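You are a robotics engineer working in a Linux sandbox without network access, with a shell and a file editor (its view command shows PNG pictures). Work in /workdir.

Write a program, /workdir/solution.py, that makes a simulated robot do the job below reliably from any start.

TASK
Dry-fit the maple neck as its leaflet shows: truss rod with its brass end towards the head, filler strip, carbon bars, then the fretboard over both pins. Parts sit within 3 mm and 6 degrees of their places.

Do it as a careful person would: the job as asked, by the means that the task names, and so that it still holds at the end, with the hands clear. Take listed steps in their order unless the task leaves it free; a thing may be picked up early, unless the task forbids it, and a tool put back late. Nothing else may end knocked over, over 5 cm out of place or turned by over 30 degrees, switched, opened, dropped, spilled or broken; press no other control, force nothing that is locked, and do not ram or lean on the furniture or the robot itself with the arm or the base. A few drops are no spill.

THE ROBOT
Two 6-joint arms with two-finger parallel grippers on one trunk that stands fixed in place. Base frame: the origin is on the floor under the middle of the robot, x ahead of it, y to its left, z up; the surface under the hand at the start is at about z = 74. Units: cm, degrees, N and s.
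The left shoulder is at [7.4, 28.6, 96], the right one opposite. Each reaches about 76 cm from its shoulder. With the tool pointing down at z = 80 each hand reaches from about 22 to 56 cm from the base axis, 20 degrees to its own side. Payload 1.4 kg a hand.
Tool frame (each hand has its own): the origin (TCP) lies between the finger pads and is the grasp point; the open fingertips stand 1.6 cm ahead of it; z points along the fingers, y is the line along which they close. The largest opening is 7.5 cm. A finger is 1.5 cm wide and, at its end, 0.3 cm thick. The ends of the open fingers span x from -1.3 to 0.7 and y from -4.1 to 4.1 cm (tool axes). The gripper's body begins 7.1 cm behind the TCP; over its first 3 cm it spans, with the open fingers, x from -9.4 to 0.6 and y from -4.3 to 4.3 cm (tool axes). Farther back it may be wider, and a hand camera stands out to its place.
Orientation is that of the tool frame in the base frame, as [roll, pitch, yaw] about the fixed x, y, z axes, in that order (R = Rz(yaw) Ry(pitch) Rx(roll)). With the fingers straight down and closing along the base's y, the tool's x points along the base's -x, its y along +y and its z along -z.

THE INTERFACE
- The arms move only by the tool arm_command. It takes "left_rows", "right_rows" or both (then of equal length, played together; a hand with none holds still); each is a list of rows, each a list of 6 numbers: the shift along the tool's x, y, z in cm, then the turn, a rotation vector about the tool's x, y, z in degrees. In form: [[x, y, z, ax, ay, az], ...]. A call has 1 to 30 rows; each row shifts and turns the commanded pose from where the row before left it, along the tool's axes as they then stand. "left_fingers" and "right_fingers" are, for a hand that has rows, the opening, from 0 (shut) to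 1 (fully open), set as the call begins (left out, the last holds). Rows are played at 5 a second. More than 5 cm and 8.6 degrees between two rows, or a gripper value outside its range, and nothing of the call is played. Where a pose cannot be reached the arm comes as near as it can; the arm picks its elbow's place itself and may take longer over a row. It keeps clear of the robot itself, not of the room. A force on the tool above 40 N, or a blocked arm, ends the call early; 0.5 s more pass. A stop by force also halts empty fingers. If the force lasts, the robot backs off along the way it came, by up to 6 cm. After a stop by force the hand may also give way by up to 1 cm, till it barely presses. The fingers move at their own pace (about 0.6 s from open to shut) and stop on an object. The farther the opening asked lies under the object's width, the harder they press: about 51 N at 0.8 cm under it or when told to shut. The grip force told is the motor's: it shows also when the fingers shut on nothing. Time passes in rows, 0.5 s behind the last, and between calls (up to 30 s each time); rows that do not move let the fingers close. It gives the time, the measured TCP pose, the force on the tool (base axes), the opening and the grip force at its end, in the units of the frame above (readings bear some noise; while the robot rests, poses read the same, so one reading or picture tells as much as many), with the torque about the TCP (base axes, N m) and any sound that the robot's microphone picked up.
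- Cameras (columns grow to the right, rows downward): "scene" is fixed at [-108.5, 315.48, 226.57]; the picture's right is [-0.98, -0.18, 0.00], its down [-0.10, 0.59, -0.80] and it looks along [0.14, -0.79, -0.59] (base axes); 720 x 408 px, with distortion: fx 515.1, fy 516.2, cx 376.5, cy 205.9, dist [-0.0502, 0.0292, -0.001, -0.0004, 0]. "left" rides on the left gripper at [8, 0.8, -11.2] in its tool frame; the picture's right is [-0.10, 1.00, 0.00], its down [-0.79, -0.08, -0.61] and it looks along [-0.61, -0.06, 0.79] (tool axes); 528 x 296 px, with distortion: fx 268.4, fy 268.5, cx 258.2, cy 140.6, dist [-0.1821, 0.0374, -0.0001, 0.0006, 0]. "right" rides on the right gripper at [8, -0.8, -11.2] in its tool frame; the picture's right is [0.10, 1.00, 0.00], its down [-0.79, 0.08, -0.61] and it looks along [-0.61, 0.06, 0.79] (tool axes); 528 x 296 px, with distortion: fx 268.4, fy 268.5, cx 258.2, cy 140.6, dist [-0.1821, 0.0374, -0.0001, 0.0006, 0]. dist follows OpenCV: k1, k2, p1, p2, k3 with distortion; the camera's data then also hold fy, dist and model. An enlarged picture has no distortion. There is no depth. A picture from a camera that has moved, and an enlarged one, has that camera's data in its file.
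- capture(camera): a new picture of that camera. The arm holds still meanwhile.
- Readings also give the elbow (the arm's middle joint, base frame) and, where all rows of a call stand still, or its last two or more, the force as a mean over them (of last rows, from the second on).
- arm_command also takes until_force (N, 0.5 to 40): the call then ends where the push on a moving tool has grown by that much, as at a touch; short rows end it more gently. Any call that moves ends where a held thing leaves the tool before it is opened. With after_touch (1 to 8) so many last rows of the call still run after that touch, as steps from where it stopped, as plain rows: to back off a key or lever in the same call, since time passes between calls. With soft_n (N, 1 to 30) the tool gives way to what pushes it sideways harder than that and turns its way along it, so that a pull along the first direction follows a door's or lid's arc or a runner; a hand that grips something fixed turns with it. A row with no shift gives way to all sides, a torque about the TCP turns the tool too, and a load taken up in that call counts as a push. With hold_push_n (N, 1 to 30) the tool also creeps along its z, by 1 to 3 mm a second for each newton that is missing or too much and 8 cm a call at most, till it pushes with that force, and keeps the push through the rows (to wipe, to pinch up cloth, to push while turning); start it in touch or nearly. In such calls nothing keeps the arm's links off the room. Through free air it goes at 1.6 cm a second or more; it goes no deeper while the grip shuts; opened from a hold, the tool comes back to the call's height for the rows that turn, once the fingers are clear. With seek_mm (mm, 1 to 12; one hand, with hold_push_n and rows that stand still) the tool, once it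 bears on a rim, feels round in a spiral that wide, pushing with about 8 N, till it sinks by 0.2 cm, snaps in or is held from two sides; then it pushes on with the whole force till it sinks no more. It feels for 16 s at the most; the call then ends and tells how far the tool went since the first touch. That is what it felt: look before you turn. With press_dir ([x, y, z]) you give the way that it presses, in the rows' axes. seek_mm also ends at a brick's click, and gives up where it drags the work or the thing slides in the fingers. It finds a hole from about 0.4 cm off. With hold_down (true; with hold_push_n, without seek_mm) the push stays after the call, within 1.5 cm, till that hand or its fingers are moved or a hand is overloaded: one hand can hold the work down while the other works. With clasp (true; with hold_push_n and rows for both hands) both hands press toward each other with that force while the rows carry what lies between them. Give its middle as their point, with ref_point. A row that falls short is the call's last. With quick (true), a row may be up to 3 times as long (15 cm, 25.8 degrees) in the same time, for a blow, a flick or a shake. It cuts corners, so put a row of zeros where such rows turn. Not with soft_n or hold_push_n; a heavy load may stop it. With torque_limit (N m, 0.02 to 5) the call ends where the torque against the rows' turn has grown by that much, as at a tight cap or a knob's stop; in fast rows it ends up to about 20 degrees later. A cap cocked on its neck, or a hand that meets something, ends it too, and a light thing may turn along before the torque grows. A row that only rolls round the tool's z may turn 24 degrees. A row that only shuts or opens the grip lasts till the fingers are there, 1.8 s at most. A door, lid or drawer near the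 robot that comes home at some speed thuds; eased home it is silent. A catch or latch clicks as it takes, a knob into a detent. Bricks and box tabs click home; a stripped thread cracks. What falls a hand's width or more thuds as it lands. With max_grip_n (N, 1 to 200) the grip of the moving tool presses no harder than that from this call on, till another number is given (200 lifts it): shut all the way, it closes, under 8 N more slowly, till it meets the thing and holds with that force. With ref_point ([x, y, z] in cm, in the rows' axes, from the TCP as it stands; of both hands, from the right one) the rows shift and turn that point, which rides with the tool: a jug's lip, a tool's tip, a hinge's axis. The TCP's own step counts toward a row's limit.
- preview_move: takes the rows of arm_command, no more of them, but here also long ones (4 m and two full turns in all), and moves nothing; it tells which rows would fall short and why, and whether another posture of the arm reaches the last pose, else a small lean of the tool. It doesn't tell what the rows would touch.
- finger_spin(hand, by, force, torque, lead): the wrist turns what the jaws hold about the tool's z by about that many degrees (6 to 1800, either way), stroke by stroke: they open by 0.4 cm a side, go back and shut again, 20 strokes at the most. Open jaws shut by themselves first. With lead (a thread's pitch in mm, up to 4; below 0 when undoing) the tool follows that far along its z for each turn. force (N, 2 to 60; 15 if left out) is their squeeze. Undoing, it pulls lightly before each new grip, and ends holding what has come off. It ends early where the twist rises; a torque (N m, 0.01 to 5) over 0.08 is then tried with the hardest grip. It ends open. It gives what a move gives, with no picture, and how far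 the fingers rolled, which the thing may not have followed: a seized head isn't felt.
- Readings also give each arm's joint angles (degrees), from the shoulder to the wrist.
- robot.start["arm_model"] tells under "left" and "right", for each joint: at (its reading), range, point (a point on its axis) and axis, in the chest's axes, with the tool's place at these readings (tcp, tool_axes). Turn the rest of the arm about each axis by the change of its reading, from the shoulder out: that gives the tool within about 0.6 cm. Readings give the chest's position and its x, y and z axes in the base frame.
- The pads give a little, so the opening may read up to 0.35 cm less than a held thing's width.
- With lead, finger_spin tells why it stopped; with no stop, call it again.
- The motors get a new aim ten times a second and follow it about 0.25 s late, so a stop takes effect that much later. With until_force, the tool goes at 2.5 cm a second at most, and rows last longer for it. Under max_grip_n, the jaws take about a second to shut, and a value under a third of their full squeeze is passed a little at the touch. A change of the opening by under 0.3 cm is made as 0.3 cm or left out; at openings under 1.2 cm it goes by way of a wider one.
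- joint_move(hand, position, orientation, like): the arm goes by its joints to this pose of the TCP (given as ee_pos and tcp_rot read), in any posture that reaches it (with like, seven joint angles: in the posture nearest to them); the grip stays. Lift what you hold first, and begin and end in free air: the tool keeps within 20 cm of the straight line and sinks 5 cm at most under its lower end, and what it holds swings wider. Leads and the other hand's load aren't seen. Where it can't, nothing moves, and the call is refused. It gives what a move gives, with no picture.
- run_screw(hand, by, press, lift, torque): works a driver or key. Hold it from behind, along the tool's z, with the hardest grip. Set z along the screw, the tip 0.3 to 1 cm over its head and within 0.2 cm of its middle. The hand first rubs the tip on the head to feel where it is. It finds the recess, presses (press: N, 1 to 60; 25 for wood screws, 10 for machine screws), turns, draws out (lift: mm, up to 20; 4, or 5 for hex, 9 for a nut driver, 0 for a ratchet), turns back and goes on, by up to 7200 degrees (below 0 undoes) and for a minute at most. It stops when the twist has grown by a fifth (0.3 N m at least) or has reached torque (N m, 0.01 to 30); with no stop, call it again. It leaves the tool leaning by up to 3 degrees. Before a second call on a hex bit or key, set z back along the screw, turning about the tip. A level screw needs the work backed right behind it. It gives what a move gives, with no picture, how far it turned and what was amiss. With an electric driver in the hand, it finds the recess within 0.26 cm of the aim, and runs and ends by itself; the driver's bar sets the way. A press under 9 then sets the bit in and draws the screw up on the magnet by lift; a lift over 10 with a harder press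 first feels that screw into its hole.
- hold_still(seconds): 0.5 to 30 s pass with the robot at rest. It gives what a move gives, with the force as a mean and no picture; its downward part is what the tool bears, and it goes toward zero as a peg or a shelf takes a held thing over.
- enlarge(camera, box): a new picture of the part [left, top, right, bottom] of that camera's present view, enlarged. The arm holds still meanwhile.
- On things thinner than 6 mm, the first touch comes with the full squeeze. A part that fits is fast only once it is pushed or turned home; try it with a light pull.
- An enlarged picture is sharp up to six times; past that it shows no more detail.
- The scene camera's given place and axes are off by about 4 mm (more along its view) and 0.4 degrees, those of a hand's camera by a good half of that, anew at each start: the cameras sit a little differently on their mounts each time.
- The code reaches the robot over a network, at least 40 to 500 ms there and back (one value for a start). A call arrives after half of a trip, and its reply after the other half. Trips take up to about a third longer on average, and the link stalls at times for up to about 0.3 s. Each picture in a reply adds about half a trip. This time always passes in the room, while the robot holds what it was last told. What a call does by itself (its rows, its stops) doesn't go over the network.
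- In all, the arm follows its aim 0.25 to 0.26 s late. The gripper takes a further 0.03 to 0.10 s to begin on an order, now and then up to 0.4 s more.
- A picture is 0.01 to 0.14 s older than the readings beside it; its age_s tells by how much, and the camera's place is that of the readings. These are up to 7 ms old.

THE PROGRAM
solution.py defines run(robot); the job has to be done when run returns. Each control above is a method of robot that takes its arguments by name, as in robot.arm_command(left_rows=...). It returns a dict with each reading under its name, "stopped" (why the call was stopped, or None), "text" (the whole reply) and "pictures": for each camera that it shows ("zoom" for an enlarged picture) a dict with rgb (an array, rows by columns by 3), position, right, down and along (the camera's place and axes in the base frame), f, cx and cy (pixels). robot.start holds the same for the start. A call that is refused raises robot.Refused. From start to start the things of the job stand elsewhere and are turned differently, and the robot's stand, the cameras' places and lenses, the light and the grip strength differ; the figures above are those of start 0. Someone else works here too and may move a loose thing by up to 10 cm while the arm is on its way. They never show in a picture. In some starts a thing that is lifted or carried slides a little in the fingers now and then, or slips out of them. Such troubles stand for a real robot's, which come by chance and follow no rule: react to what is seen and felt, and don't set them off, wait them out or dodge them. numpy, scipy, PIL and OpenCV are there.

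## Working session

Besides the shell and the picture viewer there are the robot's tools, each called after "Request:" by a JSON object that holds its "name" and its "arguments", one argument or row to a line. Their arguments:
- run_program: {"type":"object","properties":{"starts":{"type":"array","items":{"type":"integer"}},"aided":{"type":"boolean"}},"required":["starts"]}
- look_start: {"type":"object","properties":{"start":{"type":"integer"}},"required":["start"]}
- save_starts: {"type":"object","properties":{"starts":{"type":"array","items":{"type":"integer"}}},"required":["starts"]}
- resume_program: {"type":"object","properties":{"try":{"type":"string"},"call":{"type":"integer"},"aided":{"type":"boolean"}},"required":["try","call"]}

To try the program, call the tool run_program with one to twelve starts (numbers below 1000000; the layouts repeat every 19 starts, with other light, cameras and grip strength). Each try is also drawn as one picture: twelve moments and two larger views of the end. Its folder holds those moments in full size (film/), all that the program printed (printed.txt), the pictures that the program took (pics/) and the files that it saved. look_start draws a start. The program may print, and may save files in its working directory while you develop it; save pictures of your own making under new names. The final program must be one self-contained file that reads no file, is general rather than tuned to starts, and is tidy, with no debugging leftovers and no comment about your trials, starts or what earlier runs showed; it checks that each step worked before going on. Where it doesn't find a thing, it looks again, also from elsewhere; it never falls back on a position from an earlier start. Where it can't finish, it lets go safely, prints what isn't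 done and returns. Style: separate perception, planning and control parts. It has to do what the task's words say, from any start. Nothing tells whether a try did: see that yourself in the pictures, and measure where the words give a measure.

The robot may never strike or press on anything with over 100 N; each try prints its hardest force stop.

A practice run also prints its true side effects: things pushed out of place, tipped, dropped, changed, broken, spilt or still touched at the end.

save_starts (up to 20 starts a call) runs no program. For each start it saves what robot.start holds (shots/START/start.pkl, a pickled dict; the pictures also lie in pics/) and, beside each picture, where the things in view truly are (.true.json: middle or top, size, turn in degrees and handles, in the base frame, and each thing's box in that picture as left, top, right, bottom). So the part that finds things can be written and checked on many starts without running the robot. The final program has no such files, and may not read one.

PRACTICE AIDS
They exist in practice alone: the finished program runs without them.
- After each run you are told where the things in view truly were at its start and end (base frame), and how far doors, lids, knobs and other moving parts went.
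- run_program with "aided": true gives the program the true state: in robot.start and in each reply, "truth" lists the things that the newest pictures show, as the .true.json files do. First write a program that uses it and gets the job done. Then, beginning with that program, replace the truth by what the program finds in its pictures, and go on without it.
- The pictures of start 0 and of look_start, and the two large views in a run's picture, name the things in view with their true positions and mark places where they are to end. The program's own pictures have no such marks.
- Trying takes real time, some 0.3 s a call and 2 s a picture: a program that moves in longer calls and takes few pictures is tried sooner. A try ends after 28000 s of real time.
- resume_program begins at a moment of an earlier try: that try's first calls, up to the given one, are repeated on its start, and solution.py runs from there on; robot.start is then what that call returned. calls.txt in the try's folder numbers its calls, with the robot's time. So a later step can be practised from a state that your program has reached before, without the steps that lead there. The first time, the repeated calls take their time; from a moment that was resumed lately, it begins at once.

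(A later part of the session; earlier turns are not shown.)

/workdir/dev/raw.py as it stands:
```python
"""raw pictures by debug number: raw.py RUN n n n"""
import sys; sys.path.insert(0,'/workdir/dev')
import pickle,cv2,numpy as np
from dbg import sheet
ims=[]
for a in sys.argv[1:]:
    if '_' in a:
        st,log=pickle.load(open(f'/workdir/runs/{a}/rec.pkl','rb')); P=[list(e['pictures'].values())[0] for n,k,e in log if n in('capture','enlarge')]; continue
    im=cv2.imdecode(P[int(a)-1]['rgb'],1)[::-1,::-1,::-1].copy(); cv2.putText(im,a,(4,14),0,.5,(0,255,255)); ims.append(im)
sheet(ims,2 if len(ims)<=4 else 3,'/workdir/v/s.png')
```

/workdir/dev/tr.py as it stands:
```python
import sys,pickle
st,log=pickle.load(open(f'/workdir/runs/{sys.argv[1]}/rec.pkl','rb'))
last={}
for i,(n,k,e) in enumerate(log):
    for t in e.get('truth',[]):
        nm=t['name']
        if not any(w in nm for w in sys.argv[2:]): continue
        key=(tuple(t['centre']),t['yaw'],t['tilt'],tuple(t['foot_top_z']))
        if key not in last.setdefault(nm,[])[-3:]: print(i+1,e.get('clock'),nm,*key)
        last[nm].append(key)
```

View /workdir/start0/pics/000_scene.png

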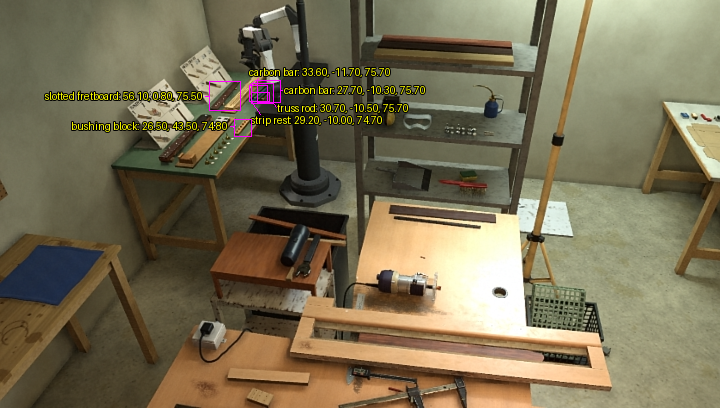

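```bash
cd /workdir; grep -v "^   go" runs/023_start37/log.txt | cut -c1-170 | sed -n 1,90p; python3 dev/tr.py 023_start37 rod | head -20
```

```text
   pic 1 l z2.8 fing 80/0.95/0.95
   pic 2 l z1.0 fing 47/0.94/0.94
   pic 3 r z2.8 fing 78/0.96/0.96
   pic 4 r z1.0 fing 49/1.00/1.00 |neck [ 5.69  0.08 -0.85] [1.01 2.84 2.72]
   pic 5 r z1.0 |neck [-1.29  1.8  -1.9 ] [-6.92  0.51  1.04]
   pic 6 l z4.8 neck 496/1.00 |neck [-0.29 -0.11 -0.07] [ 0.03 -0.16 -0.03]
   pic 7 r z4.4 neck 334/1.00 |fing [-0.05  0.23 -0.27] [-0.09 -0.06  0.05]
   pic 8 l z1.0 neck 300/0.93 |neck [-0.01 -0.67 -0.67] [-0.27  0.49  0.08]
   pic 9 r z1.0 neck 352/0.97 rod 106/0.83/1.00 |neck [ 0.23 -0.2   0.04] [ 0.01 -0.22 -0.16]
[ 20.5] candidates [(np.float64(22.8), array([41.3, -8.9]))]
   pic 10 l z4.1 rod 139/1.00/1.00
   pic 11 r z3.2 rod 177/1.00 |rod [ 0.03 -0.26 -0.08] [ 0.1  -0.02 -0.11]
   pic 12 l z3.5 rod 110/0.98/0.96
   pic 13 r z3.9 rod 114/0.99/0.99 |rod [-0.15 -0.05 -0.  ] [0.11 0.01 0.01]
[ 20.5] ends [{3}, {3}]
[ 20.5] truss rod right [41.16 -8.91 76.14] grip [ 0.59 -0.    1.27] [ 0. 20.  0.]
   pic 14 l z1.0 neck 134/1.00 rod 112/0.93/0.84 |rod [ 0.14 -0.1  -0.01] [ 0.13 -0.08  0.18]
   pic 15 r z1.0 neck 210/0.99 rod 53/0.99 |neck [0.05 0.02 0.02] [-0.37 -0.01 -0.11]
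   pic 16 l z2.6 rod 154/1.00/1.00
[ 34.2] see [3, 2, 3]
[ 34.2] brass -1 [0.03 0.04 0.04]
   pic 17 r z2.3 rod 65/1.00
[ 37.9] grasp miss [ 0.03 -0.15  1.43]
   pic 18 r z2.1 rod 65/1.00
[ 40.8] grasp miss [ 0.02 -0.22 -0.22]
   pic 19 r z2.2 rod 64/1.00
[ 44.0] grasp miss [-0.06 -0.06  0.01]
[ 45.9] gap 0.51
   pic 20 r z2.1 rod 48/1.00
[ 49.7] TROUBLE the right arm did not finish a move: stopped in row 8 (right hand): the held thing left the tool; the commanded pose is now the measured one
   pic 21 l z1.0 neck 188/0.98
   pic 22 r z1.0 neck 344/0.97 rod 102/0.74/0.99
[ 62.1] candidates [(np.float64(12.2), array([40.7, -9.2]))]
   pic 23 l z4.1 rod 136/0.72/0.95
   pic 24 r z3.2 rod 176/0.68
   pic 25 l z3.8 rod 107/0.64/0.67
   pic 26 r z4.0 rod 112/0.79/1.00
[ 62.1] ends [{0, 3}, {0, 3}]
[ 62.1] truss rod right [40.84 -9.08 76.15] grip [ 0.59 -0.    1.27] [ 0. 20.  0.]
   pic 27 l z1.0 neck 138/1.00 rod 112/0.71/0.76 |rod [ 0.16  0.12 -0.03] [ 0.07  0.07 -0.05]
   pic 28 r z1.0 neck 216/0.98 rod 53/0.52
   pic 29 l z2.6 rod 153/0.77/0.95
[ 72.3] see [3, 0, 3]
[ 72.3] brass -1 [0.03 0.04 0.04]
   pic 30 r z2.3 rod 64/0.55
[ 76.1] TROUBLE the truss rod is no longer where it was
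   pic 31 l z1.0 neck 182/0.98
   pic 32 l z1.0 neck 176/0.98
   pic 33 r z1.0 neck 259/0.96 rod 53/0.81
[ 87.3] candidates [(np.float64(7.8), array([40.6, -9.1]))]
   pic 34 l z4.6 rod 116/0.63/0.60
   pic 35 r z3.7 rod 10/0.53
[ 87.3] ends [set(), {0}]
   pic 36 l z1.0 neck 202/0.99
   pic 37 r z1.0 neck 304/0.95 rod 115/0.77/0.94
[ 97.7] candidates [(np.float64(13.5), array([40.7, -9.3]))]
   pic 38 l z4.1
   pic 39 r z3.1 rod 120/0.50/0.24
   pic 40 l z3.5 rod 111/0.55/0.58
   pic 41 r z4.3 rod 110/0.78/0.99
[ 97.7] ends [{0}, {0, 3}]
   pic 42 l z1.0 neck 178/0.93
   pic 43 r z1.0 neck 276/0.96 rod 107/0.74/1.00
[105.8] candidates [(np.float64(11.0), array([40.4, -9. ]))]
   pic 44 l z4.0 rod 129/0.74/0.97
   pic 45 r z3.2 rod 189/0.66
   pic 46 l z3.9 rod 111/0.67/0.67
   pic 47 r z4.3 rod 122/0.76/0.94
[105.8] ends [{0, 3}, {0, 3}]
[105.8] truss rod right [40.8  -9.11 76.15] grip [ 0.59 -0.    1.27] [ 0. 20.  0.]
   pic 48 l z1.0 neck 138/1.00 rod 112/0.73/0.82 |rod [ 0.18  0.07 -0.01] [0.05 0.   0.12]
   pic 49 r z1.0 neck 215/0.99 rod 53/0.51
   pic 50 l z2.6 rod 149/0.76/0.97
[118.8] see [3, 0, 3]
[118.8] brass -1 [0.03 0.04 0.04]
   pic 51 r z2.3 rod 65/0.55
[122.5] TROUBLE the truss rod is no longer where it was
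   pic 52 l z1.0 neck 184/0.98
   pic 53 l z1.0 neck 175/0.98
   pic 54 r z1.0 neck 255/0.96 rod 53/0.78
[133.6] candidates [(np.float64(8.8), array([40.5, -8.9]))]
   pic 55 l z4.7 rod 115/0.68/0.74
   pic 56 r z3.7 rod 9/0.48
[133.6] ends [set(), {0}]
   pic 57 l z1.0 neck 199/0.98
   pic 58 r z1.0 neck 303/0.95 rod 115/0.77/0.93
[143.9] candidates [(np.float64(14.0), array([40.7, -9.1]))]
   pic 59 l z4.1
   pic 60 r z3.1 rod 121/0.50/0.24
   pic 61 l z3.5 rod 112/0.59/0.65
1 2.3 truss rod (39.9, -10.4, 75.7) -86.0 0 (75.2, 76.1)
31 45.9 truss rod (39.7, -10.4, 75.7) -86.0 1 (75.2, 76.2)
33 48.8 truss rod (39.6, -10.6, 75.6) -86.0 56 (75.0, 76.3)
```

```bash
cd /workdir; for s in 31 33 35 37 40 42; do echo == $s; cat runs/024_start$s/printed.txt | cut -c1-200; done
```

```text
== 31
[ 42.8] rod ([30.2, -17.3, 75.7], -91.0, 1) -> ([30.4, -17.4, 79.6], -92.0, 1) -> ([30.4, -17.4, 75.7], -91.0, 0)
[ 82.1] filler ([24.3, -17.1, 75.5], -92.0, 2) -> ([24.5, -17.1, 79.8], -91.0, 2) -> ([24.4, -17.0, 75.5], -91.0, 0)
[122.8] bar ([27.2, -17.3, 75.7], -91.0, 0) -> ([27.5, -17.2, 81.1], -91.0, 0) -> ([27.2, -17.2, 75.7], -91.0, 65)
[171.1] bar ([33.2, -18.2, 75.7], -91.0, 1) -> ([33.2, -18.3, 80.6], -92.0, 1) -> ([33.3, -18.3, 75.7], -91.0, 0)
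real 239 sim 173.6 at 04:40:00
== 33
[ 40.6] rod ([30.6, -7.9, 75.7], -97.0, 0) -> ([30.5, -8.0, 78.8], -97.0, 0) -> ([30.5, -7.9, 75.7], -97.0, 0)
[ 75.2] filler ([24.5, -7.2, 75.5], -97.0, 0) -> ([24.4, -7.1, 78.3], -96.0, 1) -> ([24.5, -7.1, 75.5], -97.0, 0)
[116.9] bar ([27.5, -7.6, 75.7], -97.0, 0) -> ([27.6, -7.5, 81.3], -97.0, 0) -> ([27.4, -7.5, 75.7], -97.0, 0)
[158.2] bar ([33.5, -9.2, 75.7], -97.0, 1) -> ([33.5, -9.1, 78.7], -97.0, 1) -> ([33.4, -9.1, 75.8], -98.0, 1)
real 202 sim 160.6 at 04:39:51
== 35
[ 35.0] rod ([36.7, -11.9, 75.7], -94.0, 1) -> ([36.4, -12.1, 79.9], -94.0, 1) -> ([36.7, -12.1, 75.7], -93.0, 51)
[ 64.5] filler ([30.5, -11.6, 75.5], -93.0, 0) -> ([30.4, -11.5, 79.0], -94.0, 0) -> ([30.4, -11.5, 75.5], -93.0, 0)
[ 97.1] bar ([33.4, -11.8, 75.7], -93.0, 1) -> ([33.4, -11.7, 80.8], -94.0, 2) -> ([33.5, -11.8, 75.7], -93.0, 0)
[134.6] bar ([39.4, -13.0, 75.7], -94.0, 0) -> ([39.3, -13.0, 78.5], -94.0, 0) -> ([39.4, -13.0, 75.7], -93.0, 0)
real 195 sim 136.9 at 04:39:44
== 37
[ 48.6] rod ([39.7, -10.4, 75.7], -86.0, 1) -> ([39.5, -10.5, 81.2], -86.0, 1) -> ([39.8, -10.5, 75.7], -86.0, 0)
[ 87.5] filler ([33.4, -10.8, 75.5], -86.0, 3) -> ([33.7, -10.7, 79.0], -86.0, 3) -> ([33.6, -10.7, 75.5], -86.0, 0)
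[122.6] bar ([36.5, -10.7, 75.7], -86.0, 0) -> ([36.5, -10.7, 79.2], -86.0, 0) -> ([36.5, -10.7, 75.7], -86.0, 0)
[157.6] bar ([42.4, -11.1, 75.7], -86.0, 0) -> ([42.4, -11.0, 81.4], -86.0, 0) -> ([42.5, -11.0, 75.7], -86.0, 0)
real 216 sim 160.2 at 04:39:37
== 40
[ 42.5] rod ([35.4, -12.4, 75.7], -91.0, 1) -> ([35.1, -12.5, 78.3], -91.0, 0) -> ([35.5, -12.4, 75.7], -91.0, 49)
[ 81.6] filler ([29.3, -12.2, 75.5], -91.0, 0) -> ([29.2, -12.1, 78.2], -91.0, 1) -> ([29.3, -12.0, 75.5], -91.0, 0)
[118.7] bar ([38.3, -13.3, 75.7], -91.0, 0) -> ([38.1, -13.2, 80.2], -91.0, 0) -> ([38.4, -13.2, 75.7], -91.0, 67)
[158.4] bar ([32.3, -12.4, 75.7], -91.0, 0) -> ([32.2, -12.4, 78.4], -91.0, 0) -> ([32.3, -12.3, 75.7], -91.0, 0)
real 209 sim 161.4 at 04:39:31
== 42
[ 41.8] rod ([39.5, -3.1, 75.7], -40.0, 0) -> ([39.0, -2.9, 77.3], -40.0, 1) -> ([39.0, -2.9, 75.7], -40.0, 0)
[ 78.9] filler ([35.5, -7.7, 75.5], -40.0, 0) -> ([35.3, -7.6, 78.9], -41.0, 1) -> ([35.2, -7.6, 75.7], -41.0, 1)
[120.0] bar ([37.6, -5.4, 75.7], -40.0, 0) -> ([37.3, -5.2, 78.7], -40.0, 1) -> ([37.3, -5.3, 75.7], -40.0, 0)
[157.4] bar ([42.0, -1.5, 75.7], -40.0, 0) -> ([41.7, -1.3, 77.9], -40.0, 1) -> ([41.8, -1.2, 75.7], -40.0, 0)
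real 219 sim 159.5 at 04:39:40
```

```bash
cd /workdir; grep -l "left the tool" runs/*/log.txt runs/*/printed.txt 2>/dev/null | sort -u; for f in $(grep -l "left the tool" runs/*/log.txt); do echo "== $f"; grep -v "^   pic" $f | grep -B4 -m2 "left the tool" | cut -c1-190; done; ls runs | wc -l; grep -c "not in the fingers" runs/*/log.txt | grep -v ":0"
```

```text
runs/014_start2/log.txt
runs/014_start2/printed.txt
runs/015_start3/log.txt
runs/015_start3/printed.txt
runs/023_start37/log.txt
runs/023_start37/printed.txt
runs/023_start41/log.txt
runs/023_start41/printed.txt
== runs/014_start2/log.txt
[429.7] see [2, 1, 2]
   go r 434s #380 [ 47.6 -12.5  80.5] dq [ 0.   3.2  3.  -6.2  0.4  0.2] eq [ 0.2  0.   0.   0.1 -0.1 -0.2] e [-0.11  0.1  -0.03] F [0.9, -1.0, 1.0] gap 0.38
[433.6] hover sW [ 0.42 -0.05  0.42  0.42  0.02  0.88  0.41  0.1   1.34]
   go r 439s #384 [ 47.5 -12.7  80.3] dq [ 0.7 -0.  -0.  -0.1  2.5  1. ] eq [-0.3  0.   0.4  0.1 -1.2 -0.8] e [-0.25 -0.04 -0.19] F [-1.0, 0.4, 0.4] gap 0.0
[438.9] TROUBLE the right arm did not finish a move: stopped in row 15 (right hand): the held thing left the tool; the commanded pose is now the measured one
== runs/015_start3/log.txt
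   go r 46s #38 [58.9 -7.8 76.5] dq [ 0.8  2.6 -1.5 -1.4  0.2  0.9] eq [ 0.1  0.2 -0.4  0.2  0.1  0.2] e [ 0.03  0.04 -0.06] F [-3.5, -1.2, 1.3] gap 6.96
[ 45.8] grasp miss [ 0.07  0.14 -0.07]
[ 47.4] gap 5.2
   go r 52s #43 [59.3 -8.2 82.4] dq [-0.1 -4.  -5.7  9.8 -0.  -0.1] eq [-0.2  0.9 -1.9  1.4  0.9  0.3] e [ 0.15 -0.35 -0.14] F [1.5, 0.1, 0.1] gap 0.0
[ 51.6] TROUBLE the right arm did not finish a move: stopped in row 12 (right hand): the held thing left the tool; the commanded pose is now the measured one
== runs/023_start37/log.txt
   go r 44s #29 [ 40.  -11.4  77.2] dq [ 0.1 -0.3 -0.1 -0.1  0.2  0.2] eq [ 0.1 -0.2  0.2 -0.1  0.1  0.3] e [-0.02  0.01  0.01] F [2.2, -1.0, 0.3] gap 2.18
[ 44.0] grasp miss [-0.06 -0.06  0.01]
[ 45.9] gap 0.51
   go r 50s #34 [ 40.2 -11.5  81.5] dq [ 0.1 -8.1 -3.  11.   0.1  0.2] eq [ 0.1  2.2  0.6 -2.7  0.5 -0. ] e [ 0.11 -0.02 -1.66] F [0.1, 0.4, -0.4] gap 0.0
[ 49.7] TROUBLE the right arm did not finish a move: stopped in row 8 (right hand): the held thing left the tool; the commanded pose is now the measured one
== runs/023_start41/log.txt
   go r 125s #86 [28.9 -9.6 77.1] dq [-0.1  2.9  1.5 -3.8  0.1 -0.3] eq [-0.2 -0.1  0.  -0.1 -0.3 -0. ] e [0.06 0.04 0.07] F [0.2, -0.8, 2.0] gap 2.24
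[125.2] grasp miss [-0.18  0.02  0.07]
[127.3] gap 0.44
   go r 131s #91 [29.  -9.4 81. ] dq [ 0.2 -9.3 -5.  14.   0.1  0.2] eq [ 0.1  3.2  1.5 -4.4  0.2 -0.1] e [ 0.07  0.07 -2.02] F [1.0, 0.2, -0.4] gap 0.0
[131.4] TROUBLE the right arm did not finish a move: stopped in row 8 (right hand): the held thing left the tool; the commanded pose is now the measured one
79
runs/014_start5/log.txt:1
```

```bash
cd /workdir; grep -v "^   pic" runs/023_start36/log.txt | awk '/swing/{f=1} f' | cut -c1-200 | sed -n 1,60p
```

```text
[278.1] swing left [64.19 -0.5  75.81] [ 0.38 10.69 -1.57] [63.17 -0.54 75.81]
   go l 286s #257 [68.4  8.9 83.4] dq [-12.7  28.5 -18.  -14.9 -12.   78.3] eq [-0.1 -0.4  0.2 -0.4 -0.   0.1] e [0.18 0.   0.42] F [-5.8, 1.7, 0.3] gap 0.0
   go r 288s #258 [ 60.2 -22.8  85.9] dq [ -9.2  18.  -12.8  -4.9  -4.   -8.3] eq [-0.1 -0.2 -0.1  0.6 -0.4 -0.3] e [-0.18 -0.07  0.12] F [-5.4, -0.4, 0.3] gap 7.46
[287.7] see [3, 3, 3]
   go l 291s #262 [68.   8.4 78.8] dq [ 0.1  3.8  3.2 -6.5  0.1 -0.2] eq [ 0.1 -0.3  0.   0.2  0.2 -0. ] e [-0.01 -0.07  0.24] F [-4.3, 1.6, 1.5] gap 0.0
[291.1] grasp miss [ 0.08 -0.05  1.74]
   go l 294s #264 [68.1  8.5 77.2] dq [-0.2  1.9  0.3 -2.1 -0.2  0.1] eq [-0.1 -0.3  0.4 -0.3 -0.5 -0.1] e [-0.01 -0.03  0.15] F [1.6, 0.0, 1.7] gap 0.0
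[293.7] grasp miss [-0.05 -0.02  0.15]
   go l 296s #266 [66.2  8.7 77.1] dq [ 0.6 -6.8 14.1 -7.1  0.6  0.5] eq [-0.1  0.5 -0.6 -0.6  0.2  0.3] e [0.44 0.11 0.04] F [5.8, -1.4, -1.4] gap 0.0
[296.5] see [3, 3, 3]
[296.5] swung 1.6994036024391468 [-0.09  0.4   0.01] [ 0.01  0.01 -1.72]
   go l 299s #270 [65.7  8.8 77.3] dq [ 0.3 -2.4  4.6 -1.9  0.4  0.1] eq [-0.2  0.6 -0.9 -0.4 -0.   0.2] e [0.51 0.12 0.06] F [8.0, -1.2, -1.4] gap 0.0
[298.6] see [3, 3, 3]
[298.6] swung 0.6645700211779535 [-0.12  0.19  0.01] [ 0.01  0.   -0.85]
   go l 301s #274 [65.3  8.8 77.4] dq [ 0.4 -1.7  3.  -0.8  0.3  0.1] eq [-0.1  0.4 -0.8 -0.2  0.4  0.2] e [0.44 0.1  0.15] F [6.5, -1.9, -2.2] gap 0.0
[301.0] see [3, 3, 3]
[301.0] swung 0.32662269297725777 [-0.13  0.03  0.01] [ 0.02 -0.01 -0.15]
   go l 304s #278 [65.5  9.3 81.7] dq [-0.  -5.4 -1.5  6.9 -0.  -0.1] eq [-0.   0.9 -0.4 -0.1  0.1  0.3] e [ 0.06  0.04 -0.66] F [0.5, -0.4, -2.4] gap 0.0
[304.2] fretboard left [63.18 -0.4  75.82] grip [-3.59 -0.16  0.45] [ 10.65 -44.61  -1.09]
   go l 313s #280 [62.4  3.3 82.7] dq [   2.6    9.   -23.3   16.5  -39.6 -162.6] eq [ 0.1  0.5 -0.6  0.8 -0.  -0.1] e [-0.18 -0.03 -0.3 ] F [-2.0, -0.1, -0.3] gap 7.46
   go r 314s #281 [ 60.8 -22.4  85.8] dq [ 0.4  2.1 -3.4  1.1  0.4  0.4] eq [-0.  -0.7  0.9 -0.2  0.1 -0.3] e [-0.2  -0.12  0.12] F [-5.6, -1.1, -0.3] gap 7.46
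[314.3] see [3, 3, 3]
   go l 318s #285 [62.9  3.1 78. ] dq [-0.   5.3 -0.5 -5.5  0.1  0.2] eq [ 0.   0.1  0.6 -0.5  0.3  0.2] e [-0.12  0.08 -0.44] F [3.1, -0.2, 0.5] gap 6.86
[317.9] grasp miss [-0.29 -0.44  1.03]
   go l 321s #287 [63.4  2.6 77.3] dq [ 0.   2.8 -3.2  0.  -0.3 -0.1] eq [ 0.2 -0.6  0.9 -0.9 -0.3  0.5] e [-0.02 -0.28  0.32] F [-7.8, 2.0, 1.5] gap 6.86
[320.7] TROUBLE the fretboard is no longer where it was
   go l 325s #290 [62.4  3.2 82.3] dq [-0.1 -8.8  4.   4.9 -0.1 -0. ] eq [ 0.1  1.2 -1.   1.   0.3  0.1] e [-0.24  0.03 -0.81] F [1.6, -1.7, -2.5] gap 7.46
   go l 330s #291 [53.1  7.1 94.2] dq [  9.1 -29.2  20.4  11.4  49.6  82. ] eq [-0.   0.7 -0.6  0.4  0.  -0.2] e [ 0.06  0.   -0.33] F [4.4, -2.6, -0.7] gap 7.46
   go r 332s #293 [ 52.5 -16.1  92.2] dq [  9.  -15.   10.2   9.8   3.9   8.4] eq [ 0.   0.3  0.   0.1 -0.2 -0.2] e [-0.11  0.04 -0.3 ] F [6.3, 1.7, 1.6] gap 7.46
[332.3] candidates [(np.float64(57.0), array([62.3, -0.3]))]
[332.3] ends [{3}, {3}]
[332.3] fretboard left [62.89 -0.47 75.81] grip [-3.61 -0.13  0.46] [  9.48 -44.88  -3.93]
   go l 339s #299 [62.8  3.8 83.4] dq [ -9.7  30.5 -25.7  -5.9 -52.1 -87. ] eq [-0.1 -0.  -0.6  0.1  0.1 -0.4] e [0.28 0.11 0.35] F [-6.3, 1.0, 0.7] gap 7.46
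   go r 341s #300 [ 60.3 -22.7  86. ] dq [ -9.2  13.3  -7.4 -11.3  -3.8  -8. ] eq [ 0.  -0.3  0.   0.5 -0.1 -0.5] e [-0.15 -0.02  0.2 ] F [-9.1, -0.7, -0.3] gap 7.46
[341.2] see [3, 3, 3]
   go l 345s #304 [62.8  3.2 78. ] dq [ 0.3  6.  -0.9 -4.7 -0.1  0.4] eq [ 0.   0.1  0.6 -0.   0.3 -0.2] e [-0.21  0.12 -0.48] F [3.4, 0.3, 0.9] gap 6.86
[344.8] grasp miss [-0.36 -0.51  0.96]
   go l 348s #306 [63.5  2.6 78. ] dq [ 0.   3.2 -4.1  0.  -0.3  0.3] eq [-0.  -0.9  0.5 -0.7 -0.5  0.1] e [ 0.27 -0.21  0.89] F [1.0, 0.2, 2.1] gap 6.86
[347.6] grasp miss [0.09 0.34 1.1 ]
   go l 351s #308 [63.2  3.1 76.9] dq [ 0.2  1.2 -0.5  0.5  0.5 -0.2] eq [-0.4 -0.1  0.   0.6 -0.3 -0.2] e [-0.03  0.37  0.01] F [-1.6, 2.7, 3.2] gap 6.86
[351.2] TROUBLE the fretboard is no longer where it was
   go l 356s #311 [62.4  4.  82.2] dq [-0.1 -9.2  4.8  4.5 -0.1 -0.2] eq [-0.   0.8 -0.3  0.8  0.2 -0.2] e [-0.27  0.18 -0.77] F [8.4, -3.3, -0.3] gap 7.46
   go l 361s #312 [53.1  7.1 94.2] dq [ 10.1 -32.3  26.8   5.   52.1  87.8] eq [ 0.1  1.  -0.9  0.6  0.4 -0. ] e [ 0.08  0.02 -0.39] F [4.2, -1.6, 0.1] gap 7.46
   go r 363s #314 [ 52.4 -16.2  92.1] dq [  9.3 -13.4   7.6  10.7   4.    8.8] eq [-0.1  0.2  0.4  0.  -0.3 -0. ] e [-0.2  -0.04 -0.36] F [3.7, 1.1, -0.1] gap 7.46
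[363.2] candidates [(np.float64(55.4), array([62.3, -0.3]))]
[363.2] ends [{3}, {3}]
[363.2] fretboard right [62.62 -0.52 75.81] grip [ 5.69 -0.19  0.46] [11.81 44.32 -1.75]
   go r 369s #320 [62.4 -6.5 83. ] dq [ -0.2  28.3 -23.7 -12.2 -38.7 -64.6] eq [-0.1 -0.3  0.3 -0.5 -0.4 -0.5] e [0.17 0.01 0.29] F [-8.9, -1.5, -0.4] gap 7.46
   go l 372s #321 [58.1 22.4 85.8] dq [-20.4   4.9  10.1 -13.5 -17.6 -30.9] eq [ 0.   0.8 -1.5  1.5  0.6 -0.1] e [ 0.02  0.13 -0.06] F [-1.2, -0.1, 0.7] gap 7.46
[371.8] see [3, 3, 3]
   go r 375s #325 [62.5 -6.  78.1] dq [ 0.2  5.7 -0.6 -4.6  0.4  0.6] eq [-0.1 -0.1  0.5 -0.3 -0.3 -0.1] e [-0.07 -0.09 -0.14] F [-1.7, -1.3, 1.0] gap 6.86
[375.4] grasp miss [ 0.23 -0.06  1.41]
   go r 378s #327 [62.6 -5.7 76.6] dq [ 0.2  2.  -0.9 -1.3  0.2  0.2] eq [ 0.1  0.   0.1  0.  -0.  -0.1] e [-0.07  0.06 -0.05] F [-7.7, -2.7, 1.3] gap 6.86
[378.2] grasp miss [-0.21 -0.07 -0.11]
   go r 382s #329 [62.6 -5.9 76.7] dq [-0.2 -0.1 -0.   0.1  0.2 -0.1] eq [-0.   0.   0.   0.  -0.2  0.1] e [-0.03 -0.01  0.  ] F [1.8, -0.2, -0.1] gap 6.86
[382.0] grasp miss [-0.05 -0.04 -0.09]
[383.6] gap 5.02
   go r 387s #333 [61.5 -6.9 80.7] dq [-0.1 -7.   0.2  6.9 -0.1 -0.1] eq [-0.   1.4  0.5  1.   0.6  0.4] e [-0.86 -0.43 -1.96] F [2.6, 1.0, -3.7] gap 5.02
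[386.8] see [3, 3, 3]
[386.8] fretboard in hand 5.02 [ 0.28 -0.44 -0.3 ] [1.96 0.77 5.49]
```

```bash
cd /workdir; python3 dev/raw.py 023_start37 22 25 26 29 28 30
```

```text
(no output)
```

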